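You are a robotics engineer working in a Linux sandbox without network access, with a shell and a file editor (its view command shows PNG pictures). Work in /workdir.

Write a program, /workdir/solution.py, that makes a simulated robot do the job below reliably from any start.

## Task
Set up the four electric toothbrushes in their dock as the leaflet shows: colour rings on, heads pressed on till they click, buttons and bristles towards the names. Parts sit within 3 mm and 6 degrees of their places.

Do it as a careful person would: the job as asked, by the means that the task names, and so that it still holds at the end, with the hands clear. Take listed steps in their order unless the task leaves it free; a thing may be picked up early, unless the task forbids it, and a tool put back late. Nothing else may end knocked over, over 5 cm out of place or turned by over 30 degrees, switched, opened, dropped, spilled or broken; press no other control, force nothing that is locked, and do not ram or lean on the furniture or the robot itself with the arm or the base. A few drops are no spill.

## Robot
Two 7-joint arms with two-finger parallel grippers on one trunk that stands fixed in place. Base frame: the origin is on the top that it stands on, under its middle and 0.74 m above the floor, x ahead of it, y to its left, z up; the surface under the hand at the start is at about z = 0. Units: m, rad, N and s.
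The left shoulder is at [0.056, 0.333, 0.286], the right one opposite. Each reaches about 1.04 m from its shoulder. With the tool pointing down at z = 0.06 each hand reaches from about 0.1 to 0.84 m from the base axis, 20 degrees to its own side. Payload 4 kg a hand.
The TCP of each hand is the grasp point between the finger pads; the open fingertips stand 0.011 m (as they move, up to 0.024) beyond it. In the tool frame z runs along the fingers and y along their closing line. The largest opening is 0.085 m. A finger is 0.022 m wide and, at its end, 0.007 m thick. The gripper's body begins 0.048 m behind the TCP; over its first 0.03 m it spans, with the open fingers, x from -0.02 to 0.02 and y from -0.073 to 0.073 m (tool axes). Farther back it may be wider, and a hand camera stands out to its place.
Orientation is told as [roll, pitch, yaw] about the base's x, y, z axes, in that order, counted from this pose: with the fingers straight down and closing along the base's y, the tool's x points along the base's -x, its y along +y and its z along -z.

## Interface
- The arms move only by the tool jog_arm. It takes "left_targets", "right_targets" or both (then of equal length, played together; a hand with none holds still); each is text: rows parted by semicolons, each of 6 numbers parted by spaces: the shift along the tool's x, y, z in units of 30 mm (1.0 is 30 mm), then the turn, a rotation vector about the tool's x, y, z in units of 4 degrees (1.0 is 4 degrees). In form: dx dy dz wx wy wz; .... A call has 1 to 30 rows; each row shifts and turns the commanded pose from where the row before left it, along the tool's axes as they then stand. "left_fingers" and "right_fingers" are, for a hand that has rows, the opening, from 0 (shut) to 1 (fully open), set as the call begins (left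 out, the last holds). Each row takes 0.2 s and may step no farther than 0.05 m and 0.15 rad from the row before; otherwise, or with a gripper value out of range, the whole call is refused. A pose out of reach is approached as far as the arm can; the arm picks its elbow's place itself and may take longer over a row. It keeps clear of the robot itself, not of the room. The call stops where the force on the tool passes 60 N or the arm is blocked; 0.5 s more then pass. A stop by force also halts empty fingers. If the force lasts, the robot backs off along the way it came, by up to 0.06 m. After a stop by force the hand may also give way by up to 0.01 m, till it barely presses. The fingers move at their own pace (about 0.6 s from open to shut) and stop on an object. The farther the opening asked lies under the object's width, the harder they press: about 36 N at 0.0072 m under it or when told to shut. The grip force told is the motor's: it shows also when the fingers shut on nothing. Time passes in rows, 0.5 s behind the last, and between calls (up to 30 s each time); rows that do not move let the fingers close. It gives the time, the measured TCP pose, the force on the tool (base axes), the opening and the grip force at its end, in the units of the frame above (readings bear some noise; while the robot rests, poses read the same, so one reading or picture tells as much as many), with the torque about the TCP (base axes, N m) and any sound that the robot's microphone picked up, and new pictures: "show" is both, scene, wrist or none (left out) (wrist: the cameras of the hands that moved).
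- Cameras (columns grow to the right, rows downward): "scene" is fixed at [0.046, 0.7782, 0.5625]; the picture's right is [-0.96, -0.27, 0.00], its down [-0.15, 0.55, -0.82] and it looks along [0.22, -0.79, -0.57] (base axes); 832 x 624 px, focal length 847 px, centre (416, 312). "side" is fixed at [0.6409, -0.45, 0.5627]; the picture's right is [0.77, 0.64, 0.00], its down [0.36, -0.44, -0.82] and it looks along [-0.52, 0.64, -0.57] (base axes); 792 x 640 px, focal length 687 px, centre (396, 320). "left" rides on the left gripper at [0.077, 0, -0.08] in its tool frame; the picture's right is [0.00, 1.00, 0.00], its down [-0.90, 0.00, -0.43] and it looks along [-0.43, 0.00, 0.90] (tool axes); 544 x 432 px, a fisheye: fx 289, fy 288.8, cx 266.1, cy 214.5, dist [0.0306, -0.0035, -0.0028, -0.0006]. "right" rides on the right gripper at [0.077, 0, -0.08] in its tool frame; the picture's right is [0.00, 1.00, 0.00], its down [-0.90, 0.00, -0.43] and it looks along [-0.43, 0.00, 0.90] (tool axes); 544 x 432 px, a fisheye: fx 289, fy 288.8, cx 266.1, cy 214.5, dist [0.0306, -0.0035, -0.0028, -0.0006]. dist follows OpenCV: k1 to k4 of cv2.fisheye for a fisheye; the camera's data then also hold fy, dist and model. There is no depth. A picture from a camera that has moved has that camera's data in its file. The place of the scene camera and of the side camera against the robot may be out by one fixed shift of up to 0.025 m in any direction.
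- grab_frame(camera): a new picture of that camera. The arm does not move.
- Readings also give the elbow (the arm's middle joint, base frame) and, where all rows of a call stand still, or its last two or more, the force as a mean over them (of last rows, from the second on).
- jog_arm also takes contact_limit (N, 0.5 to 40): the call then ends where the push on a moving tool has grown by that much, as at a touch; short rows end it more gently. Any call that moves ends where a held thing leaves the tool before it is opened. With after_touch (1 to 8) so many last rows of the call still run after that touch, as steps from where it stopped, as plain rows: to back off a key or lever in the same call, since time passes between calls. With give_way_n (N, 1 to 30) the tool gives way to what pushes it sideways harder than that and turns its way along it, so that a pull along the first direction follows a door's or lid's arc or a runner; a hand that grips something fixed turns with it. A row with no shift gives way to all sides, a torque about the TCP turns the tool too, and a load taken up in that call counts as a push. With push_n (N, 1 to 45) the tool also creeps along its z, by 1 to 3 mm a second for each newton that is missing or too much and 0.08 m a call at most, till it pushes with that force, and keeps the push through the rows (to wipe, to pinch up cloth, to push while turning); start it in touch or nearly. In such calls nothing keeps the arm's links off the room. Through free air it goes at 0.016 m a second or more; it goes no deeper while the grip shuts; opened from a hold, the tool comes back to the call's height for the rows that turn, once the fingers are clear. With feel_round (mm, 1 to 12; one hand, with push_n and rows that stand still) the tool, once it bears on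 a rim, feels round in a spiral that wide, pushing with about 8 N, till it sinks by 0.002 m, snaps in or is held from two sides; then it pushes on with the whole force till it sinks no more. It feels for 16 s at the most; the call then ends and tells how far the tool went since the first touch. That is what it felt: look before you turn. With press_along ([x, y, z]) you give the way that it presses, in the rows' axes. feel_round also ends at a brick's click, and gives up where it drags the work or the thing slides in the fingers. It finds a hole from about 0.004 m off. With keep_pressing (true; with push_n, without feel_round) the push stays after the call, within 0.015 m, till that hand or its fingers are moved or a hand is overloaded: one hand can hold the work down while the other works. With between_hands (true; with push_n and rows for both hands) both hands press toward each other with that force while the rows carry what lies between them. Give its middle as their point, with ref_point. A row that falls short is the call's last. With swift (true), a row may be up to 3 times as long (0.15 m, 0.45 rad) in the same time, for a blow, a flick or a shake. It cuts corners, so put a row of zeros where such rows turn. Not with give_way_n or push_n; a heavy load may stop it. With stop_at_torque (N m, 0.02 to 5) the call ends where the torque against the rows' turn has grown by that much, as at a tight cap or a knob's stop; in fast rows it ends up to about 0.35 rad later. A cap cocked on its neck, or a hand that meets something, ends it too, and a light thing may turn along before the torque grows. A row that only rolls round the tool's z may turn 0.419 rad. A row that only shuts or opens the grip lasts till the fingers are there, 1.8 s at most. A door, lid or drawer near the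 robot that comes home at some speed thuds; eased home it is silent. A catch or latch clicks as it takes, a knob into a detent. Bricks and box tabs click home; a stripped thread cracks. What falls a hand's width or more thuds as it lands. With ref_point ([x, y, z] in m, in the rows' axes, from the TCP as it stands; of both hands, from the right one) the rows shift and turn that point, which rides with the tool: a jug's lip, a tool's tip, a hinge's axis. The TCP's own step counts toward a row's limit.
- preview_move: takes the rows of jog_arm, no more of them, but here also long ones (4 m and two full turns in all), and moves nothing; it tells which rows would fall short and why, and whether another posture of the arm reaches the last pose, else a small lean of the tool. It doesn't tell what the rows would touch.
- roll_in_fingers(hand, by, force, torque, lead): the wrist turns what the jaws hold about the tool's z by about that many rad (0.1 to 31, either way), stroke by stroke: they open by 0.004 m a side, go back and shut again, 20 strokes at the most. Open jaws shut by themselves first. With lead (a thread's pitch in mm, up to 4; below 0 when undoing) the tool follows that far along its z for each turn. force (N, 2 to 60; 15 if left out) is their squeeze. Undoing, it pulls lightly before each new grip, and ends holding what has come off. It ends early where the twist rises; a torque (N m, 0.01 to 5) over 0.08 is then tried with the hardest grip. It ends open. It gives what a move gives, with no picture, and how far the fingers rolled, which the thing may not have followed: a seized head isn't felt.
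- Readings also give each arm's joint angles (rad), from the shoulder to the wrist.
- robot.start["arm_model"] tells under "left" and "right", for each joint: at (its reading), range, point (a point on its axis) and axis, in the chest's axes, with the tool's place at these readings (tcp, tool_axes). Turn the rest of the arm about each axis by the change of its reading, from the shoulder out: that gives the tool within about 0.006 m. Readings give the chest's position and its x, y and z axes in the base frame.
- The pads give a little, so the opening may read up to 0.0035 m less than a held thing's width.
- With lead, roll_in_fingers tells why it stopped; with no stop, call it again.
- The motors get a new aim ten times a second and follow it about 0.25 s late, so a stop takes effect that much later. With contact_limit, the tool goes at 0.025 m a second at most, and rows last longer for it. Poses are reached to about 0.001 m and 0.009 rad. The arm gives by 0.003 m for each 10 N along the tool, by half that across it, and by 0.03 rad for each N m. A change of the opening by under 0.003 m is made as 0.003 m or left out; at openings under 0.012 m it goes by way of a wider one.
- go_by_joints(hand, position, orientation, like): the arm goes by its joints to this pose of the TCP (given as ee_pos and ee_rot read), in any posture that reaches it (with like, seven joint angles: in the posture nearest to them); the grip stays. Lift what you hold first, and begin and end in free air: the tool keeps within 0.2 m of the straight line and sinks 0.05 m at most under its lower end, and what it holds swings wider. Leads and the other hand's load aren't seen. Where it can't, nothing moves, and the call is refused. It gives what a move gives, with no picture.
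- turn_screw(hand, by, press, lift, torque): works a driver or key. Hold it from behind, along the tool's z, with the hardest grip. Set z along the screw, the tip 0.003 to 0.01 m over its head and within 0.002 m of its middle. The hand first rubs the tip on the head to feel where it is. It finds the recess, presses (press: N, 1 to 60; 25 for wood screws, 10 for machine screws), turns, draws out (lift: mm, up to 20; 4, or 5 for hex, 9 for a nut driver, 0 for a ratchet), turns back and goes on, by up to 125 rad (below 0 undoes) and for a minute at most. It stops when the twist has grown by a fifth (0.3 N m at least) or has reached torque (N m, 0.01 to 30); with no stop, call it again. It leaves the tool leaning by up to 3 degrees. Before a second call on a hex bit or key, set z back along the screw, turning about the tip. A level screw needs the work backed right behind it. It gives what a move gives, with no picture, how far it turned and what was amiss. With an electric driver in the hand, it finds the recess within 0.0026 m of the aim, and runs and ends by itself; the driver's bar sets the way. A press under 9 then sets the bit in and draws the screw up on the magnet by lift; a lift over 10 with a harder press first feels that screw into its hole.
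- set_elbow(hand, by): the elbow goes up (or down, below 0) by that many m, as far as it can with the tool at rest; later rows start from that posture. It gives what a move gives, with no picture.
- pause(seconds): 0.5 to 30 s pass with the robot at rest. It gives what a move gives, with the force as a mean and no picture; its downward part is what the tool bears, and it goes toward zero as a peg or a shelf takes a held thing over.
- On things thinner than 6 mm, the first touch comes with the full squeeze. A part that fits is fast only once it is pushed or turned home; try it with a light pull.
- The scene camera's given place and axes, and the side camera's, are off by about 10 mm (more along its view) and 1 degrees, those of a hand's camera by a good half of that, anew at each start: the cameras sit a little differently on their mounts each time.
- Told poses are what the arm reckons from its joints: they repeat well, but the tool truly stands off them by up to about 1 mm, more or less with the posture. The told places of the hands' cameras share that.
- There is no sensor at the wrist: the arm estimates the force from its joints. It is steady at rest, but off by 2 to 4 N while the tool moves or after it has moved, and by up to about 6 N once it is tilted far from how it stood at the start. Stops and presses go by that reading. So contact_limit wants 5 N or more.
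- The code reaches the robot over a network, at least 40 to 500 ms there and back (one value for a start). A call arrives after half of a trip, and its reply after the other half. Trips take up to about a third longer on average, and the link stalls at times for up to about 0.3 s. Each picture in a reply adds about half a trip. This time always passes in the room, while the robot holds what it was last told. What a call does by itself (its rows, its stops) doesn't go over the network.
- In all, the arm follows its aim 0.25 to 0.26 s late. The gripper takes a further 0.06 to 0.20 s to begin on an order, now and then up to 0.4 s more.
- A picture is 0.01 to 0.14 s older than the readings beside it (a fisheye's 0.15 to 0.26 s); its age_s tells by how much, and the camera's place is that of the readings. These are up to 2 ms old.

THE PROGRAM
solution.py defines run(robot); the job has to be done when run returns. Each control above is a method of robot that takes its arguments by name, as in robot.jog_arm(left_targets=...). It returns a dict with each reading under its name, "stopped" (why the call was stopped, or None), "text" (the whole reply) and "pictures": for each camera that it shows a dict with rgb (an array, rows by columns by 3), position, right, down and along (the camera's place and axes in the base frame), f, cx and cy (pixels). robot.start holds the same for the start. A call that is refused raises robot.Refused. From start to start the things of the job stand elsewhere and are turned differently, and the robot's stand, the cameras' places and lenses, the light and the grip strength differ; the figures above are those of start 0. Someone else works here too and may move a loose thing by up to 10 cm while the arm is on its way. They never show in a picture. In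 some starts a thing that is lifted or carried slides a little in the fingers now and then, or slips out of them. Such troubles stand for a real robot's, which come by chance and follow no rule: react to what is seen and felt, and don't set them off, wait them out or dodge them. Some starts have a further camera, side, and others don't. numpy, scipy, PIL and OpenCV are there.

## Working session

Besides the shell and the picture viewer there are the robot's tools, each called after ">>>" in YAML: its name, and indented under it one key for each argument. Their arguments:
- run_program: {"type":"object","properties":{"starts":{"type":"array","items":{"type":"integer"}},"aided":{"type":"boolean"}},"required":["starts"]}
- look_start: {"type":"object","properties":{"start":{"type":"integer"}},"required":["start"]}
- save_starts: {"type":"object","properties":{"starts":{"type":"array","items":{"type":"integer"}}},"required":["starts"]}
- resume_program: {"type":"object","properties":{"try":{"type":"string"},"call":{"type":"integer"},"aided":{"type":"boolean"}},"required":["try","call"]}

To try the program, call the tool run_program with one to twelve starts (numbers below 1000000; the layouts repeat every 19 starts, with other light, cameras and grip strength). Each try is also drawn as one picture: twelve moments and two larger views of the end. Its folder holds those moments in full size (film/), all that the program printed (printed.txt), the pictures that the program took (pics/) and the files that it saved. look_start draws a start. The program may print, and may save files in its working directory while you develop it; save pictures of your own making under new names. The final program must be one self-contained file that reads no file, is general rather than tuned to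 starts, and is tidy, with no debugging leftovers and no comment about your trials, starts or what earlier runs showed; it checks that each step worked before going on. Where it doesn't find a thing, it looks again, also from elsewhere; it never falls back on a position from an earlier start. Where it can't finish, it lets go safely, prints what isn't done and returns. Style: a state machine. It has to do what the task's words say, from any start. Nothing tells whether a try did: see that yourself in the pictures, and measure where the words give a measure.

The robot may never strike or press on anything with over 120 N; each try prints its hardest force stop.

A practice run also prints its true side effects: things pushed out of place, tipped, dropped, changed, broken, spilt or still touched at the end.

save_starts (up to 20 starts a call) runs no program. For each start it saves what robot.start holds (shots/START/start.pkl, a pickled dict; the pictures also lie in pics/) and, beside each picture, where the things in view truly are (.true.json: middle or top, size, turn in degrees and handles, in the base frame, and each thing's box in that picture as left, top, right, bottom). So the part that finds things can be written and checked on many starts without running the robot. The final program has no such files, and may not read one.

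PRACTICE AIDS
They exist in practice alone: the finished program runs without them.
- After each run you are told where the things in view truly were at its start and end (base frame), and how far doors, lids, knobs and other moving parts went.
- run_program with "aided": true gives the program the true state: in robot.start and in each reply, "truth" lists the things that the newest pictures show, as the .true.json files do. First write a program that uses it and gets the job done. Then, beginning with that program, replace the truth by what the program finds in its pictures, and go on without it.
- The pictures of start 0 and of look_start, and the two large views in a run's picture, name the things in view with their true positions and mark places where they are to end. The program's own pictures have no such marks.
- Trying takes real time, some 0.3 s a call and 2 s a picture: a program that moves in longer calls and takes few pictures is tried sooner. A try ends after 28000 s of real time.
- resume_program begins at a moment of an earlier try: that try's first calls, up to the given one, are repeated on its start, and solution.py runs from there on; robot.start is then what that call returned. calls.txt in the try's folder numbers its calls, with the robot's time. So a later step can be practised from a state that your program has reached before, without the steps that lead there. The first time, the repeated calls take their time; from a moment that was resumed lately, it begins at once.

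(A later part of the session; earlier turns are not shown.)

```bash
cd /workdir; cat src/f_find.py src/g_parts.py
```

```text
# ---------------------------------------------------------------- finding things

CELL = 0.005
CELLS = grid(np.arange(-60, 200) * CELL, np.arange(-200, 200) * CELL, [0.0]).reshape(260, 400, 3)
FLAT = (0.01, 0.01, 0.0003, 0.002, 0.002, 0.1)


def cell_of(points):
    """The row and column of the cell under each point."""
    index = np.rint((points[..., :2] - CELLS[0, 0, :2]) / CELL).astype(int)
    return tuple(np.moveaxis(np.clip(index, 0, np.array(CELLS.shape[:2]) - 1), -1, 0))


def top_view(views, colour, height):
    """For each cell, the share of the pictures that show that colour there, and how many show it at all."""
    points = CELLS + height * UP
    total, count = np.zeros((2,) + CELLS.shape[:2], np.float32)
    for view in views:
        seen = view.sees(points)
        total[seen] += view.likeness(points[seen], colour)
        count += seen
    return (total + 0.02) / (count + 0.1), count


def match(zones, span):
    """The pose on the table at which each zone (image, x from, x to, y from, y to) lies best on its image."""
    half = int(max(max(map(abs, bounds)) for _, *bounds in zones) * 1.2 / CELL) + 2
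    offsets = grid(*[np.arange(-half, half + 1) * CELL] * 2, [0.0]).reshape(2 * half + 1, -1, 3)
    best = (0.0, None)
    for yaw in np.arange(0, span, math.radians(5)):
        x, y, _ = np.moveaxis(offsets @ about_z(yaw), -1, 0)
        score = 1.0
        for image, left, right, near, far in zones:
            kernel = ((x >= left) & (x <= right) & (y >= near) & (y <= far)).astype(np.float32)
            score = score * cv2.filter2D(image, -1, kernel / kernel.sum(), borderType=cv2.BORDER_CONSTANT)
        if score.max() > best[0]:
            best = float(score.max()), (CELLS.reshape(-1, 3)[score.argmax()], about_z(yaw))
    return best


def find_slab(views, colour, half, height):
    """A flat block of that colour with table round it; its pose is known but for a half turn."""
    inside, table = top_view(views, colour, height)[0], top_view(views, "table", height)[0]
    around = 0.25 + 0.75 * table
    x, y = half
    score, pose = match([(inside, 0.012 - x, 0, 0.007 - y, y - 0.007), (inside, 0, x - 0.012, 0.007 - y, y - 0.007),
                         (around, -x, x, y + 0.006, y + 0.02), (around, -x, x, -y - 0.02, -y - 0.006),
                         (around, x + 0.005, x + 0.02, -y, y), (around, -x - 0.02, -x - 0.005, -y, y)], math.pi)
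    return pose if score > 0.04 else None


def find_dock(views, cover, calibrating=False):
    pose = find_slab(views, "white", DOCK_HALF, DOCK_TOP)
    if pose is None:
        return None
    if calibrating:
        pose = calibrate(views, dock_body_outline, pose, cover, 14)
    else:
        pose = Fit(dock_body_outline, pose, views, FLAT, 10, cover).pose
    fit = max((Fit(dock_outline, (pose[0], pose[1] @ about_z(half_turn)), views, FLAT, 3, cover)
               for half_turn in (0, math.pi)), key=lambda fit: fit.support)
    if fit.support < 0.4 or fit.count < 60:
        return None
    return calibrate(views, dock_outline, fit.pose, cover, 3) if calibrating else fit.pose


def find_holder(views, cover):
    pose = find_slab(views, "wood", HOLDER_HALF, HOLDER_TOP)
    fit = pose and Fit(holder_outline, pose, views, FLAT, 6, cover)
    return fit.pose if fit and fit.support > 0.35 else None


def find_leaflet(views, cover):
    paper, table = top_view(views, "white", 0.0)[0], 0.1 + 0.9 * top_view(views, "table", 0.0)[0]
    x = LEAFLET_HALF
    score, pose = match([(paper, 0.01 - x, -x / 2, 0.006, 0.06), (paper, x / 2, x - 0.01, 0.006, 0.06),
                         (table, -x, 0, -0.02, -0.005), (table, 0, x, -0.02, -0.005),
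                         (table, x + 0.01, x + 0.04, -0.02, 0.02), (table, -x - 0.04, -x - 0.01, -0.02, 0.02)],
                        2 * math.pi)
    fit = pose and Fit(leaflet_outline, pose, views, FLAT, 12, cover)
    return fit.pose if fit and score > 0.04 and fit.support > 0.3 else None


def find_wall(table, leaflet):
    """The table's straight edge behind the leaflet: the way towards it, and its distance from the origin."""
    ways = apply(about_z(np.radians(np.arange(-30.0, 31))), leaflet[1][:, 1])
    reach = CELLS[table][::3] @ ways.T
    far = np.percentile(reach, 99.8, axis=0)
    best = (reach > far - 0.04).sum(0).argmax()
    return ways[best], far[best]


def disc(radius):
    return cv2.getStructuringElement(cv2.MORPH_ELLIPSE, (2 * round(radius / CELL) + 1,) * 2)


def largest_patch(mask):
    labels, _ = ndimage.label(cv2.morphologyEx(mask.astype(np.uint8), cv2.MORPH_OPEN, disc(0.01)))
    return labels == 1 + np.bincount(labels.ravel(), minlength=2)[1:].argmax()


def hull_of(mask):
    corners = cv2.convexHull(cv2.findNonZero(mask.astype(np.uint8)))
    return cv2.fillConvexPoly(np.zeros(mask.shape, np.uint8), corners, 1) > 0


# ---------------------------------------------------------------- the parts

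YAWS = np.radians(np.arange(0, 360, 15))
PITCHES = np.radians([0, -15, 15, -30, 30, -45, 45, -60, 60])


def probe_table(*groups):
    """Probes as colours and rows of point, offset across the line of sight, and weight (below 0: not that colour)."""
    rows = [(colour, [*point, aside, weight]) for colour, points, offsets, weight in groups
            for point in points for aside in offsets]
    return np.array([colour for colour, _ in rows]), np.array([row for _, row in rows])


def on_axis(*heights):
    return np.outer(heights, UP)


class Part:
    """One of the things to be put in place; pose is where it was last seen.

    Each kind tells: bulk (capsules along its axis: from, to, radius), the height and width at which it is held,
    how deep the pads bite and how far the fingers open for it, the height of its seat over the socket's floor,
    and how far above the seat it can still be stuck (entry) or is surely in (snug).
    """

    rolls = (0.0,)

    def __init__(self, slot):
        self.slot = slot
        self.pose = None
        self.lost = True
        self.tries = 0

    def settle(self, pose):
        """Notes the part at a new place."""
        self.pose, self.lost = pose, False

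    def gripped(self):
        """Notes that the fingers have shut on the part."""

    def released(self, pose):
        self.pose = pose

    @property
    def radius(self):
        return self.bulk[0][2]

    @property
    def upright(self):
        return self.pose[1][2, 2] > 0.9

    def capsules(self, pose):
        return [(pose[0] + low * pose[1][:, 2], pose[0] + high * pose[1][:, 2], radius)
                for low, high, radius in self.bulk]

    def spheres(self, pose):
        return np.array([[*centre, radius + 0.004] for start, end, radius in self.capsules(pose)
                         for centre in np.linspace(start, end, 2 + int(length(end - start) / 0.015))])

    def resemblance(self, views, positions, axes, cover=None):
        """How much the pictures look as if the part were at each pose, and how much of it they show, summed."""
        colours, table = self.probes
        points = positions[:, None] + table[:, :3] @ inverse(axes)
        inside, outside = np.maximum(table[:, 4], 0), np.maximum(-table[:, 4], 0)
        total, shown = np.zeros((2, len(positions)))
        for view in views:
            probes = points + table[:, 3:4] * unit(np.cross(points - view.place, axes[..., None, :, 2]))
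            seen, like = view.sees(probes), np.zeros(probes.shape[:2])
            if cover:
                seen &= ~cover.hides(view.place, probes.reshape(-1, 3)).reshape(seen.shape)
            score = 1.0
            for colour in set(colours):
                mine = colours == colour
                like[:, mine] = view.likeness(probes[:, mine], colour) * seen[:, mine]
                score = score * (like @ (inside * mine)) / (seen @ (inside * mine) + 1e-6)
            share = seen @ inside / inside.sum()
            total += share * score * (1 - like @ outside / np.maximum(seen @ outside, 1))
            shown += share
        return total, shown

    def standing(self):
        """The ways that the part can stand on a spot, as offset and axes."""
        return [(np.zeros(3), about_z(roll)) for roll in self.rolls]

    def lying(self):
        """The ways that the part can lie with its first probe over a spot."""
        frames = [about_z(yaw) @ about_y(math.pi / 2) @ about_z(roll) for yaw in YAWS for roll in self.rolls[::2]]
        return [(self.radius * UP - axes @ self.probes[1][0, :3] * (1, 1, 0), axes) for axes in frames]

    def grips(self):
        """The tool's poses in the part's frame, by yaw and pitch, and the cost of each."""
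        up = self.pose[1][2]
        yaw, pitch = np.meshgrid(YAWS + (0 if self.upright else math.atan2(up[1], up[0])), PITCHES, indexing="ij")
        axes = tool_axes(yaw, pitch)
        ahead, aside, down = np.moveaxis(up @ axes, -1, 0)
        spare = (self.hold if self.upright else self.radius) - 0.002
        share = np.minimum(spare / (0.011 * np.abs(ahead) + self.bite * np.abs(down) + 1e-9), 1)
        pad = np.stack([-0.011 * (1 - share) * np.sign(ahead.round(1)), 0 * share, 0.0235 - self.bite * share], -1)
        cost = np.where((np.abs(aside) < 0.2) & (down < -0.45), 2.0 * np.abs(pitch), np.inf)
        return (self.hold * UP - apply(axes, pad), axes), cost


class Handle(Part):
    bulk = ((0.0135, 0.115, 0.0135), (0.115, 0.138, 0.0105), (0.138, 0.167, 0.004))
    hold, width, bite, opening = 0.111, 0.0256, 0.0065, 0.046
    seat, entry, snug = 0.0, RIM_TOP - DOCK_TOP, 0.006
    twists = np.where(YAWS == 0, 0, 6 + np.abs(wrap(YAWS)))

    def __init__(self, slot):
        super().__init__(slot)
        colour = BRUSHES[slot][0]
        self.name = colour + " handle"
        self.telltale = (0, 0, 1) if colour in ("black", "white") else (1.5, 1.5, 0)
        self.probes = probe_table((colour, on_axis(0.118, 0.130, 0.105, 0.022, 0.010), [0], 1),
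                                  (colour, on_axis(0.045, 0.080), [-0.009, 0.009], 0.5),
                                  (colour, on_axis(0.020, 0.060, 0.110), [-0.021, 0.021], -1))

    def settle(self, pose):
        super().settle(pose)
        self.yaw_doubt = math.inf
        self.votes = np.zeros(len(YAWS))
        self.looks = 0

    def released(self, pose):
        """Its front is to be checked again where it now stands."""
        self.pose, self.looks = pose, 0
        self.yaw_doubt += 0.08

    def outline(self, eye):
        if self.yaw_doubt < 1:
            return np.concatenate([handle_outline(eye), panel_outline(eye)])
        return handle_outline(eye)

    def seek_front(self, view, cover):
        """Lets a picture vote on the way that the panel faces, and takes that way once it is plain."""
        spokes = apply(self.pose[1] @ about_z(np.radians(np.arange(0, 360, 5))), FRONT)
        points = self.pose[0] + 0.0135 * spokes[:, None] + np.outer([0.068, 0.076, 0.106, 0.110], self.pose[1][:, 2])
        sight = view.place - points[:, 1]
        head_on = (unit(sight) * spokes).sum(1)
        hidden = cover.hides(view.place, points.reshape(-1, 3)).reshape(points.shape[:2]) | ~view.sees(points)
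        weight = ~hidden.any(1) * (head_on > 0.45 * head_on.max()) * np.clip(0.5 * head_on / length(sight), 0, 1) ** 2
        inside, above = (view.tints(points[:, pair]).mean(1) for pair in ([0, 1], [2, 3]))
        contrast = length((inside - above) * self.telltale)
        votes = ndimage.convolve1d(weight * (2 * ramp(contrast - 0.35, 0.2) - 1), np.ones(15), mode="wrap")[::3]
        self.votes += votes
        if votes[self.votes.argmax()] > 3 and length(sight).min() < 0.38:
            self.pose = self.pose[0], self.pose[1] @ about_z(YAWS[self.votes.argmax()])
            self.yaw_doubt = 0.2


class Ring(Part):
    bulk = ((0.0039, 0.0041, RING_OUTER),)
    hold, width, bite, opening = 0.006, 0.0164, 0.0065, 0.036
    seat, entry, snug = SHOULDER, SHAFT_TOP - SHOULDER, 0.004
    twists = np.zeros(len(YAWS))
    yaw_doubt = 0.0
    outline = staticmethod(ring_outline)

    def __init__(self, slot):
        super().__init__(slot)
        colour = BRUSHES[slot][1]
        self.name = colour + " ring"
        self.probes = probe_table((colour, 0.0072 * circle(8) + 0.006 * UP, [0], 1),
                                  (colour, 0.018 * circle(8) + 0.004 * UP, [0], -1))


class Head(Part):
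    bulk = ((0.007, 0.060, 0.007), (0.068, 0.070, 0.0085))
    hold, width, bite, opening = DISC_AT, 0.0132, 0.0085, 0.026
    seat, entry, snug = NECK_TOP, SHAFT_TOP - NECK_TOP, 0.017
    twists = np.where(YAWS == 0, 0, np.inf)
    rolls = YAWS[::3]
    outline = staticmethod(head_outline)
    probes = probe_table(("bristle", on_axis(DISC_AT + 0.001) + 0.008 * FRONT, [-0.002, 0.002], 2),
                         ("white", on_axis(DISC_AT + 0.003), [-0.002, 0.002], 1),
                         ("white", on_axis(0.025, 0.050), [0], 0.5),
                         ("bristle", on_axis(DISC_AT) - 0.003 * FRONT, [-0.018, 0.018], -1))

    def __init__(self, slot):
        super().__init__(slot)
        self.name = f"head of the {BRUSHES[slot][0]} brush"
        self.home = False

    def settle(self, pose):
        super().settle(pose)
        self.yaw_doubt = 0.3

    def gripped(self):
        """The pads square the disc."""
        self.yaw_doubt = 0.01

    def grips(self):
        """A standing head is pinched by the edge of its disc, a lying one as it lies."""
        (position, axes), cost = super().grips()
        closing = axes[..., 1]
        across = closing @ FRONT
        cost = cost + np.where(self.upright & (np.abs(across) > 0.1), np.inf, 0)
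        return (position + 0.004 * across[..., None] * closing, axes), cost
```

```bash
cd /workdir; cat src/h_scene.py
```

```text
# ---------------------------------------------------------------- the scene

WORKPLACE = np.array([0.3, 0.0, 0.0])
PLAIN_YAW = 0.035


def camera_mast():
    mast = Space()
    mast.add_capsule((0, 0, 0.09), (-0.17, 0, 0.8), 0.018)
    mast.add_capsule((0, 0, 0.01), (0, 0, 0.02), 0.045)
    mast.add_box((-0.0175, 0, 0.075), np.eye(3), (0.0925, 0.03, 0.025))
    return mast


class Scene:
    """What is known of the table and the things on it."""

    def __init__(self, hands):
        self.hands = hands
        self.parts = [kind(slot) for kind in (Handle, Ring, Head) for slot in range(4)]
        self.held = None
        self.dock = self.holder = self.table = None
        self.screens = camera_mast()
        self.room = Space()
        self.room.add_box((0.6, 0, 0), np.eye(3), (0.45, 1, 0.27))
        self.room.add_box((0.9, 0, 0), np.eye(3), (0.33, 1, 0.55))

    # ---- solid things

    def slabs(self):
        space = Space()
        for pose, half, top in ((self.dock, DOCK_HALF, RIM_TOP), (self.holder, HOLDER_HALF, 0.028)):
            if pose:
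                space.add_box(pose[0], pose[1], (*half, top))
        return space

    def others(self, *but):
        """The parts that stand about, but for the given ones."""
        space = Space()
        for part in self.parts:
            if not part.lost and part is not self.held and part not in but:
                for capsule in part.capsules(part.pose):
                    space.add_capsule(*capsule)
        return space

    def cover(self, *but):
        """The parts, held or not, that may hide the given ones."""
        space = self.others(*but)
        if self.held and self.held not in but:
            for capsule in self.held.capsules(self.held.pose):
                space.add_capsule(*capsule)
        return space

    def obstacles(self, hand, *but, resting=True):
        """All that the hand has to keep clear of, with the other arm at rest or as it stands."""
        space = Space(self.screens, self.room, self.slabs(), self.others(*but))
        other, = (each for each in self.hands if each is not hand)
        for link in other.chain.links(other.rest if resting and not other.resting else other.joints):
            space.add_capsule(*link)
        return space

    def columns(self):
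        space = Space(self.screens)
        for hand in self.hands:
            space.add_capsule(*hand.chain.links(hand.rest)[0])
        return space

    # ---- taking in pictures

    def take(self, hand):
        """The hand's newest picture, with a note of what stood in its way."""
        view = hand.view
        view.arms = Space()
        for each in self.hands:
            for link in each.chain.links(each.joints)[:4 if each is hand else 6]:
                view.arms.add_capsule(*link)
        view.screen(Space(view.arms, self.screens))
        return view

    def chart(self, views):
        """Finds the furniture, and how the cameras sit on the hands; tells whether all was found."""
        dock = find_dock(views, None, calibrating=True)
        leaflet, holder = find_leaflet(views, None), find_holder(views, None)
        if not (dock and leaflet and holder):
            return False
        self.dock, self.holder = dock, holder
        slope = np.array([0, LEAFLET_DEPTH, LEAFLET_TOP])
        tilt = turn((math.atan2(LEAFLET_TOP, LEAFLET_DEPTH), 0, 0))
        self.screens = camera_mast()
        self.screens.add_box(*compose(leaflet, (slope / 2 - 0.004 * tilt[:, 2], tilt)),
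                             (LEAFLET_HALF, length(slope) / 2, 0.004))
        self.screens.add_box(*compose(leaflet, (-0.1 * FRONT, np.eye(3))), (LEAFLET_HALF, 0.1, 0.004))
        for view in views:
            view.screen(Space(view.arms, self.screens))
        self._chart_room(views, leaflet)
        return True

    def _chart_room(self, views, leaflet):
        """Notes the table, the wall behind it, and whatever else covers much of it, which is taken to be tall."""
        share, count = top_view(views, "table", 0.0)
        bare = largest_patch((share * count > 0.8) & (share > 0.3))
        way, far = find_wall(bare, leaflet)
        across, behind, _ = np.moveaxis((CELLS - leaflet[0]) @ leaflet[1], -1, 0)
        tall = ~bare & (CELLS @ way > far - 0.35) & (Space(self.columns(), self.slabs()).distance(CELLS) > 0.06)
        tall &= (np.abs(across) > LEAFLET_HALF + 0.12) | (behind > 0.3)
        tall = cv2.morphologyEx(tall.astype(np.uint8), cv2.MORPH_OPEN, disc(0.035)) > 0
        gap = ndimage.distance_transform_edt(~tall) * CELL - 0.025
        self.table = hull_of(bare) & (CELLS @ way < far - 0.02) & ~tall
        self.room = Space()
        self.room.fields = [lambda points: far - 0.01 - points @ way,
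                            lambda points: np.maximum(gap[cell_of(points)], points[:, 2] - 0.55)]

    def spots(self, views):
        """The places on the table, the dock and the holder where something may stand."""
        share, count = top_view(views, "table", 0.0)
        odd = cv2.dilate(((share < 0.55) & (count > 0)).astype(np.uint8), disc(0.005)) > 0
        spots = CELLS[odd & self.table]
        spots = spots[np.minimum(self.columns().distance(spots), self.columns().distance(spots + 0.08 * UP)) > 0.01]
        for pose, half, top in ((self.dock, DOCK_HALF, DOCK_TOP), (self.holder, HOLDER_HALF, HOLDER_TOP)):
            spots[(np.abs((spots - pose[0]) @ pose[1])[:, :2] < half).all(1), 2] = top
        return spots

    def locate(self, part, views, spots):
        """Looks for a lost part in the seats made for it, then standing on the spots, and last of all lying."""
        last, found = part.pose, []
        for places, stances in self._haunts(part, views, spots):
            found += self._candidates(part, views, places, stances)
            sureness, pose = max(found, key=lambda candidate: candidate[0], default=(0, None))
            if sureness > 0.25:
                break
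        if sureness > 0.12:
            part.settle(pose)
        else:
            part.pose, part.lost = last, True

    def _haunts(self, part, views, spots):
        """Where and how the part may be, as places and stances, the likeliest first."""
        seen_before = part.pose is not None
        if isinstance(part, Head):
            yield compose(self.holder, (PEGS, np.eye(3)))[0], [(0, self.holder[1] @ about_z(a)) for a in (0, math.pi)]
        if isinstance(part, Handle) or self.seated(self.parts[part.slot]):
            yield self.goal(part)[0][None], [(0, self.dock[1])]
        yield spots, part.standing()
        if seen_before:
            points = spots + part.radius * UP
            like = sum(view.likeness(points, part.probes[0][0]) * view.sees(points) for view in views)
            yield spots[np.argsort(-like)[:min(500, (like > 0.4).sum())]], part.lying()

    def _candidates(self, part, views, spots, stances):
        """The likeliest poses of the part on the spots, each with how sure it is (0 to 1)."""
        for other in self.parts:
            if type(other) is type(part) and other is not part and not other.lost:
                spots = spots[from_segment(spots, other.pose[0], other.pose[0] + other.hold * other.pose[1][:, 2]) > 0.02]

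        def score(positions, axes):
            total, shown = part.resemblance(views, positions, axes)
            return total / (shown + 0.15 * len(views) + 0.1)

        scores = np.array([score(spots + offset, axes) for offset, axes in stances])
        nearby = grid(*[np.arange(-2, 3) * CELL / 4] * 2, [0.0])
        found = []
        while len(found) < 3 and scores.max(initial=0) > 0.08:
            stance, spot = np.unravel_index(scores.argmax(), scores.shape)
            offset, axes = stances[stance]
            finer = score(spots[spot] + offset + nearby, axes)
            part.settle((spots[spot] + offset + nearby[finer > 0.95 * finer.max()].mean(0), axes))
            fit = self.fit(part, views, 0.006)
            found.append((finer.max() * fit.support, fit.pose))
            scores[:, length(spots - spots[spot]) < 0.025] = 0
        return found

    def fit(self, part, views, doubt):
        """The part's pose where it rests, as the pictures' edges tell it."""
        roll = max(min(part.yaw_doubt, 0.3) if part.yaw_doubt < 1 else 0, 1e-4)
        if part.upright:
            frame, spread = np.eye(3), (doubt, doubt, 0.0005, 0.003, 0.003, roll)
        else:
            frame, spread = frame_along(part.pose[1][:, 2]), (doubt, 0.002, doubt, 0.06, 0.12, roll)
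        middle = part.pose[0] + part.hold / 2 * part.pose[1][:, 2]
        nearest = min(length(view.place - middle) for view in views)
        return Fit(part.outline, part.pose, views, spread, np.clip(200 * doubt / nearest, 2, 10), self.cover(part),
                   frame, middle)

    def measure(self, part, view, doubt=0.006):
        """Refines the part's pose on one picture; tells whether the picture bore it out."""
        fit = self.fit(part, [view], doubt)
        if fit.support < 0.35 or fit.count < 20:
            return False
        part.pose = fit.pose
        if part.yaw_doubt > 1:
            part.seek_front(view, self.cover(part))
            if part.yaw_doubt < 1:
                return self.measure(part, view, 0.002)
        elif part.yaw_doubt:
            part.yaw_doubt = fit.doubt[5]
        return True

    def measure_dock(self, view):
        """Refines the dock's pose on one picture, or finds it anew; tells whether the picture bore it out."""
        fit = Fit(dock_outline, self.dock, [view], (0.004, 0.004, 0.0003, 0.001, 0.001, 0.02), 5, self.cover())
        dock = fit.pose if fit.support > 0.4 and fit.count > 30 else find_dock([view], self.cover())
        self.dock = dock or self.dock
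        return dock is not None

    def follow_slabs(self, views):
        """Finds the dock and the holder anew if the pictures show that they are not where they were."""
        if self._gone(dock_outline, self.dock, views):
            self.dock = find_dock(views, self.cover()) or self.dock
        if self._gone(holder_outline, self.holder, views):
            self.holder = find_holder(views, self.cover()) or self.holder

    def _gone(self, outline, pose, views):
        fit = Fit(outline, pose, views, FLAT, 3, self.cover())
        return fit.support < 0.35 and sum(len(edges.found) for edges in fit.edges) > 30

    def observe(self, view):
        """Marks the parts as lost that the picture should show but does not; tells whether all are there."""
        missing = []
        for part in self.parts:
            if not part.lost and part is not self.held and length(part.pose[0] - view.place) < 0.5:
                positions = part.pose[0] + grid([-0.003, 0, 0.003], [-0.003, 0, 0.003], [0])
                total, shown = part.resemblance([view], positions, part.pose[1], self.cover(part))
                if shown.min() > 0.75 and (total / shown).max() < 0.12:
                    missing.append(part)
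        for part in missing:
            part.lost = True
        return not missing

    # ---- goals

    def goal(self, part):
        """Where the part belongs: rings and heads go by their handle as it stands."""
        socket = compose(self.dock, (SOCKETS[part.slot], np.eye(3)))
        if not part.seat:
            return socket
        handle = self.parts[part.slot].pose
        top = handle[0] + part.seat * handle[1][:, 2]
        return np.append(top[:2], socket[0][2] + part.seat), socket[1]

    def seated(self, part):
        if part.lost or not part.upright:
            return False
        miss = part.pose[0] - self.goal(part)[0]
        return length(miss[:2]) < 0.005 and abs(miss[2]) < part.snug

    def twist(self, part):
        return abs(wrap(yaw_of(part.pose[1]) - yaw_of(self.dock[1]))) if part.twists.any() else 0.0

    def done(self, part):
        if not self.seated(part):
            return False
        if isinstance(part, Handle):
            return part.yaw_doubt < PLAIN_YAW and self.twist(part) < math.radians(3)
        return isinstance(part, Ring) or part.home

    def free_spot(self):
        """A clear place on the table, handy for both arms."""
        spots = CELLS[self.table][::5]
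        clear = Space(self.columns(), self.room, self.slabs(), self.others()).distance(spots + 0.05 * UP)
        return spots[(length(spots - WORKPLACE) - 5 * np.minimum(clear, 0.09)).argmin()], np.eye(3)


# ---------------------------------------------------------------- planning

class Station:
    """Tool poses at which a hand is to work: for each its cost, its rise, and the posture at the top of that."""

    def __init__(self, hand, poses, wanted, foot, space, spheres):
        self.cost, self.rise = np.full(wanted.shape, np.inf), np.zeros(wanted.shape)
        self.top = np.zeros(wanted.shape + (7,))
        for rise, extra in ((max(CRUISE - foot, LEAST_RISE), 0), (LEAST_RISE, 2)):
            open_ = wanted & np.isinf(self.cost)
            if open_.any() and not (extra and rise == self.rise.max()):
                cost, self.top[open_] = hand.chain.stations(poses[0][open_], poses[1][open_], rise, space, spheres)
                self.cost[open_], self.rise[open_] = cost + extra, rise


class Transfer:
    """The best way for a hand to take a part and bring it to its place, or to set it aside on the table."""

    def __init__(self, scene, hand, part, aside):
        self.hand, self.part, self.aside = hand, part, False
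        self.goal, self.twists = scene.goal(part), part.twists if part.yaw_doubt < 1 else np.zeros(len(YAWS))
        if aside:
            self.set_aside(scene)
        goal, twists = self.goal, self.twists
        space, spheres = scene.obstacles(hand, part), hand_spheres(part.opening)
        grips, cost = part.grips()
        pick = Station(hand, compose(part.pose, grips), np.isfinite(cost), part.pose[0][2], space, spheres)
        steps = np.arange(len(YAWS))
        total = (cost + pick.cost)[:, None] + twists[steps - steps[:, None]][..., None]
        space = scene.obstacles(hand, part, scene.parts[part.slot])
        place = Station(hand, compose(goal, grips), np.isfinite(total).any(0), goal[0][2], space, spheres)
        total = total + place.cost
        yaw, _, pitch = best = np.unravel_index(total.argmin(), total.shape)
        self.cost = total[best] + hand.resting
        self.grip = grips[0][yaw, pitch], grips[1][yaw, pitch]
        self.top, self.rise = pick.top[yaw, pitch], pick.rise[yaw, pitch]

    def set_aside(self, scene):
        self.aside, self.goal, self.twists = True, scene.free_spot(), np.zeros(len(YAWS))


class Vantage:
    """The best posture for a hand's camera to see a point from; merit rates the eye's places from 0 to 1."""

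    def __init__(self, scene, hand, target, merit, cover):
        self.hand = hand
        yaw, away, height, pitch = grid(YAWS, (0.11, 0.17), (0.33, 0.38, 0.46), (-0.3, 0, 0.3)).T
        axes = tool_axes(yaw, pitch)
        eyes = target * (1, 1, 0) - away[:, None] * about_z(yaw)[..., 0] + height[:, None] * UP
        cost, postures = hand.chain.stations(eyes - axes @ CAMERA_PLACE, axes, 0.0, scene.obstacles(hand),
                                             hand_spheres(OPEN))
        cost += 8 * height - 7 * merit(eyes) + 8 * Space(cover, scene.columns()).hides(target, eyes)
        cost += 0.1 * np.abs(postures - hand.joints).sum(1) + hand.resting
        self.cost, self.posture = cost.min(), postures[cost.argmin()]


class Tamping:
    """The best way for a hand to push on the top of a head with its shut fingers."""

    def __init__(self, scene, hand, head):
        self.hand, self.part = hand, head
        yaw, pitch = grid(YAWS, PITCHES[:5] / 1.5).T
        axes = tool_axes(yaw, pitch)
        grips = HEAD_LENGTH * UP - FINGERTIP * axes[..., 2], axes
        station = Station(hand, compose(scene.goal(head), grips), np.full(len(yaw), True), CRUISE,
                          scene.obstacles(hand, head), hand_spheres(0))
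        cost = station.cost + 8 * np.abs(pitch) + hand.resting
        best = cost.argmin()
        self.cost, self.top, self.grip = cost[best], station.top[best], (grips[0][best], axes[best])
```

```bash
cd /workdir; cat src/i_job.py
```

```text
# ---------------------------------------------------------------- the job

State = Enum("State", "SURVEY CHOOSE SEARCH INSPECT GRASP CARRY INSERT PRESS RELEASE TAMP VERIFY RECOVER FINISH END")

MOST_TROUBLES, MOST_TRIES, MOST_LOOKS = 40, 10, 8
TOUCH, HARDEST_PUSH = 7, 48


def cheapest(plans):
    return min(plans, key=lambda plan: plan.cost)


class Job:
    """The state machine. Each state is the method of that name, which returns the next state.

    SURVEY -> CHOOSE -> GRASP -> CARRY -> INSERT (-> PRESS) -> RELEASE -> CHOOSE ... -> VERIFY -> FINISH.
    CHOOSE also sends for SEARCH (a part is missing), INSPECT (a handle's front is not known) and TAMP (a head has
    not clicked). Trouble in any state leads to RECOVER.
    """

    def __init__(self, robot):
        self.hands = [Hand(robot, side) for side in ("left", "right")]
        self.scene = Scene(self.hands)
        self.hand = self.hands[0]
        self.part = self.plan = None
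        self.grip = None
        self.twist = 0.0
        self.views = []
        self.surveys = self.troubles = 0

    def run(self):
        state = State.SURVEY
        while state is not State.END:
            try:
                state = self.step(state)
            except Trouble as trouble:
                print(f"Trouble in {state.name}: {trouble}")
                self.troubles += 1
                state = State.RECOVER if self.troubles < MOST_TROUBLES else State.FINISH

    def step(self, state):
        return getattr(self, state.name.lower())()

    # ---- moves and looks that the states share

    def go(self, hand, posture):
        """Takes a hand to a posture, with the other arm out of the way."""
        for other in self.hands:
            if other is not hand and not other.resting:
                self.move(other, other.rest)
        self.move(hand, posture)

    def move(self, hand, posture):
        self.hand = hand
        spheres = hand_spheres(hand.opening)
        if self.scene.held:
            spheres = np.concatenate([spheres, self.part.spheres(self.grip)])
        hand.travel(posture, self.scene.obstacles(hand, resting=False), spheres)

    def see(self, pose=None):
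        """A new picture from the working hand, after it has gone to the pose."""
        if pose is None:
            self.hand.look()
        else:
            self.hand.glide(pose, look=True)
        view = self.scene.take(self.hand)
        if self.scene.held:
            self.check_held(view)
        return view

    def see_from_best(self, target, merit, *but):
        """A picture of the target from a place of merit that has not been tried since the last progress."""
        tried = np.array([view.place for view in self.views] + [-UP])

        def fresh_merit(eyes):
            return merit(eyes) - 0.7 * np.exp(-length(eyes[:, None] - tried).min(1) / 0.06)

        vantage = cheapest(Vantage(self.scene, hand, target, fresh_merit, self.scene.cover(*but)) for hand in self.hands)
        if math.isinf(vantage.cost):
            raise Trouble("no place to look from")
        self.go(vantage.hand, vantage.posture)
        if self.hand.opening < 0.07:
            self.hand.fingers(OPEN)
        self.views.append(self.see())
        return self.views[-1]

    def holding(self):
        return -0.004 < self.hand.opening - self.part.width < 0.006

    def check_held(self, view):
        """Makes sure that the part is still in the fingers, and measures how it sits there."""
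        if not self.holding():
            raise Trouble(f"the {self.part.name} has left the fingers")
        part, pose = self.part, compose(view.tool, self.grip)
        along = pose[1][:, 2]
        ahead = unit(np.cross(view.tool[1][:, 1], along))
        frame = np.stack([ahead, np.cross(along, ahead), along], -1)
        roll = max(part.yaw_doubt if part.yaw_doubt < 1 else 0, 1e-4)
        firm, slid = (Fit(part.outline, pose, [view], spread, reach, None, frame, pose[0] + part.hold * along)
                      for spread, reach in (((0.001, 0.001, 0.0005, 0.004, 0.006, roll), 3),
                                            ((0.004, 0.001, 0.006, 0.004, 0.1, roll), 12)))
        self.fit = fit = slid if slid.count > 1.15 * firm.count + 3 else firm
        part.pose = fit.pose if fit.support > 0.3 else pose
        self.grip = compose(undo(view.tool), part.pose)

    # ---- states: finding things

    def survey(self):
        """Looks round with both hands from high up, and finds all things in those pictures."""
        if self.surveys == 4:
            return State.FINISH
        shift = (0, 0.15, -0.1, 0.08)[self.surveys]
        self.surveys += 1
        views = []
        for hand in self.hands:
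            if hand.pose[0][2] < 0.305:
                hand.glide(raised(hand.pose, 0.31 - hand.pose[0][2]))
        for hand in sorted(self.hands, key=lambda hand: hand.inward * hand.pose[0][1]):
            side = math.copysign(2.0, hand.joints[6] * hand.chain.signs[6])
            for swing, lean, spins in ((0.3, -0.3, (side, 0, -side)), (1.0, -0.15, (-side, 0, side))):
                for spin in spins:
                    swing_, lean_ = (swing + abs(shift)) * hand.inward, lean + shift
                    posture = hand.chain.signs * (swing_, lean_, 0, 1.62, 0, 1.32 - lean_, spin)
                    if np.abs(posture - hand.joints)[:6].max() < 0.3:
                        views.append(self.see(hand.chain.forward(posture)[:2]))
                    else:
                        self.go(hand, posture)
                        views.append(self.see())
        if not self.scene.chart(views):
            print("The dock, the holder or the leaflet was not found; looking again.")
            return State.SURVEY
        spots = self.scene.spots(views)
        for part in self.scene.parts:
            if part.lost:
                self.scene.locate(part, views, spots)
        for handle in self.scene.parts[:4]:
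            for view in views:
                if not handle.lost and handle.yaw_doubt > 1:
                    self.scene.measure(handle, view)
        return State.CHOOSE

    def search(self):
        """Looks for a missing part from ever new places, nearest first to where it was last seen."""
        scene, part = self.scene, self.part
        last, leeway = (WORKPLACE, 0.5) if part.pose is None else (part.pose[0] * (1, 1, 0), 0.15)
        for looks in range(MOST_LOOKS):
            count = top_view(self.views, "table", 0.0)[1]
            promise = scene.table * np.exp(-length(CELLS - last) / leeway) / (1 + count * bool(looks)) ** 2
            view = self.see_from_best(CELLS.reshape(-1, 3)[promise.argmax()] + 0.04 * UP, lambda eyes: 0)
            scene.observe(view)
            scene.follow_slabs(self.views)
            spots = scene.spots(self.views)
            for missing in scene.parts:
                if missing.lost:
                    scene.locate(missing, self.views, spots)
            if not part.lost:
                part.tries += 1
                return State.CHOOSE
        self.views.clear()
        return State.SURVEY

    def inspect(self):
        """Looks at a handle from where its front is likeliest to be, and measures all handles in that picture."""
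        scene, handle = self.scene, self.part
        odds = (YAWS == 0) if handle.yaw_doubt < 1 else np.exp(handle.votes / 10)
        fronts = apply(handle.pose[1] @ about_z(YAWS), FRONT)
        target = handle.pose[0] + 0.07 * UP

        def merit(eyes):
            facing = np.maximum(unit((eyes - target) * (1, 1, 0)) @ fronts.T - 0.2, 0) @ odds
            return facing / facing.max()

        handle.looks += 1
        view = self.see_from_best(target, merit, handle)
        scene.observe(view)
        if scene.seated(handle):
            scene.measure_dock(view)
        for each in scene.parts[:4]:
            if not each.lost:
                scene.measure(each, view, 0.008)
        return State.CHOOSE

    # ---- states: doing the work

    def choose(self):
        """Decides on the next step: all handles first, then all rings, then all heads."""
        scene = self.scene
        stages = [[part for part in scene.parts[i:i + 4] if not scene.done(part)] for i in (0, 4, 8)]
        todo = next((stage for stage in stages if stage), None)
        if todo is None:
            return State.VERIFY
        for self.part in scene.parts:
            if self.part.lost:
                return State.SEARCH if self.part.tries < MOST_TRIES else State.FINISH
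        todo = [part for part in todo if not scene.seated(part)] or todo
        todo = [part for part in todo if part.tries < MOST_TRIES]
        for self.part in todo:
            if isinstance(self.part, Head) and scene.seated(self.part):
                return State.TAMP
            if isinstance(self.part, Handle) and self.part.upright and self.part.yaw_doubt > PLAIN_YAW:
                if self.part.looks < 4:
                    return State.INSPECT
        plans = []
        for part, aside in [(part, False) for part in todo] + [(part, True) for part in todo]:
            if plans and cheapest(plans).cost < (math.inf if aside else 6.5):
                break
            plans += [Transfer(scene, hand, part, aside) for hand in self.hands]
        if not plans or math.isinf(cheapest(plans).cost):
            return State.FINISH
        self.plan = cheapest(plans)
        self.part = self.plan.part
        return State.GRASP

    def grasp(self):
        """Comes down on the part, looking on the way, takes it and lifts it."""
        scene, plan, part, hand = self.scene, self.plan, self.part, self.plan.hand
        part.tries += 1
        planned = part.pose
        self.go(hand, plan.top)
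        hand.fingers(part.opening)

        def sighted(view, doubt):
            if not scene.observe(view):
                raise Trouble("something is not where it was")
            measured = scene.measure(part, view, doubt)
            if length(part.pose[0] - planned[0]) > 0.015:
                raise Trouble(f"the {part.name} is not where it was")
            return measured

        sighted(self.see(), 0.01)
        pose = compose(part.pose, plan.grip)
        if not hand.can_reach(pose):
            raise Trouble(f"the {part.name} is out of reach")
        lead = max(end[2] + radius for _, end, radius in part.capsules(part.pose)) + 0.042 - pose[0][2]
        if not sighted(self.see(raised(pose, lead)), 0.004):
            part.lost = True
            raise Trouble(f"the {part.name} is not plain to see")
        pose = compose(part.pose, plan.grip)
        hand.glide(raised(pose, lead))
        if hand.glide(pose, step=0.005, touch=TOUCH + 2):
            raise Trouble(f"the hand met something on its way down to the {part.name}")
        sighted(self.see(), 0.002)
        hand.glide(compose(part.pose, plan.grip), step=0.005)
        hand.fingers(0)
        if not self.holding():
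            raise Trouble(f"the fingers missed the {part.name}")
        self.grip = compose(undo(hand.pose), part.pose)
        scene.held = part
        part.gripped()
        hand.glide(raised(hand.aim, 0.025), step=0.008)
        self.see(raised(hand.aim, plan.rise - 0.025))
        return State.CARRY

    def carry(self):
        """Takes the held part to above its goal."""
        scene, plan, part, hand = self.scene, self.plan, self.part, self.hand
        poses = compose(compose(plan.goal, (np.zeros((len(YAWS), 3)), about_z(YAWS))), undo(self.grip))
        station = Station(hand, poses, np.isfinite(plan.twists), plan.goal[0][2],
                          scene.obstacles(hand, scene.parts[part.slot]), hand_spheres(part.opening))
        cost = station.cost + plan.twists + 0.1 * np.abs(station.top - hand.joints).sum(1)
        if math.isinf(cost.min()):
            raise Trouble(f"the {part.name} cannot be put down as it is held")
        self.twist = YAWS[cost.argmin()]
        self.go(hand, station.top[cost.argmin()])
        return State.INSERT

    def seat_pose(self, view):
        """The tool's pose with the held part at its goal, as the picture tells it."""
        scene, plan, part = self.scene, self.plan, self.part
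        scene.observe(view)
        if not plan.aside:
            handle = scene.parts[part.slot]
            seen = scene.measure_dock(view)
            if part is not handle:
                seen = scene.seated(handle) and scene.measure(handle, view, 0.003)
            if not seen or length(scene.goal(part)[0] - plan.goal[0]) > 0.015:
                raise Trouble(f"the place for the {part.name} is not where it was")
            plan.goal = scene.goal(part)
        return compose((plan.goal[0], plan.goal[1] @ about_z(self.twist)), undo(self.grip))

    def insert(self):
        """Lowers the held part till it touches; if that is too high up, it is lifted and aimed anew."""
        part, hand = self.part, self.hand
        pose = self.seat_pose(self.see())
        if not hand.can_reach(pose):
            raise Trouble(f"the place for the {part.name} is out of reach")
        above = part.entry + 0.012
        for offset in np.concatenate([np.zeros((2, 3)), 0.002 * circle(4)]):
            pose = self.seat_pose(self.see(raised(pose, above)))
            shifted = pose[0] + pose[1] @ offset * (1, 1, 0), pose[1]
            hand.glide(raised(shifted, above - 0.004), step=0.005)
            touched = hand.glide(raised(shifted, -0.006), step=0.0025, touch=TOUCH)
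            self.gap = gap = hand.pose[0][2] - pose[0][2]
            if touched and gap < part.snug and self.holding():
                return State.PRESS if isinstance(part, Head) and not self.plan.aside else State.RELEASE
            hand.glide(raised(hand.aim, above - gap), step=0.01)
        raise Trouble(f"the {part.name} does not go in")

    def press(self):
        """Pushes the head down its shaft until it clicks, or slides in the fingers."""
        hand = self.hand
        foot = compose(hand.pose, self.grip)[0][2]
        self.part.home = hand.push_home(hand.pose[0][2] - foot + self.plan.goal[0][2] - 0.003, HARDEST_PUSH)
        return State.RELEASE

    def release(self):
        """Lets go, draws back, and checks that the part stands where it was put."""
        scene, plan, part, hand = self.scene, self.plan, self.part, self.hand
        yaw = yaw_of(compose(hand.pose, self.grip)[1])
        hand.fingers(part.opening)
        scene.held = None
        part.released((plan.goal[0], about_z(yaw)))
        self.views.clear()
        hand.glide(raised(hand.aim, 0.02), step=0.01)
        view = self.see(raised(hand.aim, LEAST_RISE - 0.02))
        scene.observe(view)
        return State.CHOOSE

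    def tamp(self):
        """Presses a head home that has not clicked, with the shut fingers on its top."""
        scene, head = self.scene, self.part
        head.tries += 1
        plan = cheapest(Tamping(scene, hand, head) for hand in self.hands)
        if math.isinf(plan.cost):
            raise Trouble(f"the {head.name} is out of reach")
        hand = plan.hand
        self.go(hand, plan.top)
        view = self.see()
        if not scene.observe(view):
            raise Trouble("something is not where it was")
        scene.measure(scene.parts[head.slot], view, 0.003)
        pose = compose(scene.goal(head), plan.grip)
        hand.fingers(0)
        hand.glide(raised(pose, 0.03))
        if not hand.glide(raised(pose, -0.005), step=0.0025, touch=TOUCH):
            head.lost = True
            raise Trouble(f"the {head.name} was not felt")
        head.home = hand.push_home(pose[0][2] - 0.005, HARDEST_PUSH) or hand.pose[0][2] - pose[0][2] < 0.002
        hand.glide(raised(pose, 0.06))
        return State.CHOOSE

    def verify(self):
        """Looks at the finished dock from its front."""
        scene = self.scene
        target, front = scene.dock[0] + 0.14 * UP, scene.dock[1] @ FRONT
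        view = self.see_from_best(target, lambda eyes: unit((eyes - target) * (1, 1, 0)) @ front, *scene.parts)
        scene.observe(view)
        return State.FINISH if not any(part.lost for part in scene.parts) else State.CHOOSE

    # ---- states: when things go wrong, and the end

    def recover(self):
        """Takes stock of the fingers, rises clear, and sets aside a part that is still held."""
        scene, part, hand = self.scene, self.part, self.hand
        hand.wait()
        self.views.clear()
        if scene.held and not self.holding():
            part.pose, part.lost, scene.held = compose(hand.pose, self.grip), True, None
        if not scene.held and part and hand.opening < part.opening - 0.004:
            hand.fingers(part.opening)
        lowest = compose(hand.pose, self.grip)[0][2] if scene.held else hand.pose[0][2] - FINGERTIP
        if lowest < CRUISE:
            hand.glide(raised(hand.pose, min(CRUISE - lowest, LEAST_RISE + 0.03)), step=0.015)
        if not scene.held:
            return State.CHOOSE if scene.dock else State.SURVEY
        self.plan.set_aside(scene)
        return State.CARRY

    def finish(self):
        """Sets down what is still held, puts the arms to rest, and tells what is not done."""
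        scene, hand = self.scene, self.hand
        try:
            if scene.held:
                hand.glide(raised(hand.pose, -compose(hand.pose, self.grip)[0][2]), step=0.005, touch=TOUCH)
                hand.fingers(self.part.opening)
                scene.held, self.part.lost = None, True
                hand.glide(raised(hand.aim, LEAST_RISE))
            self.go(hand, hand.rest)
        except Trouble as trouble:
            print(f"The arms are not at rest: {trouble}")
        undone = [part.name for part in scene.parts if not scene.done(part)]
        print("Not done: " + ", ".join(undone) if undone else "All four toothbrushes are set up.")
        return State.END


def run(robot):
    Job(robot).run()
```

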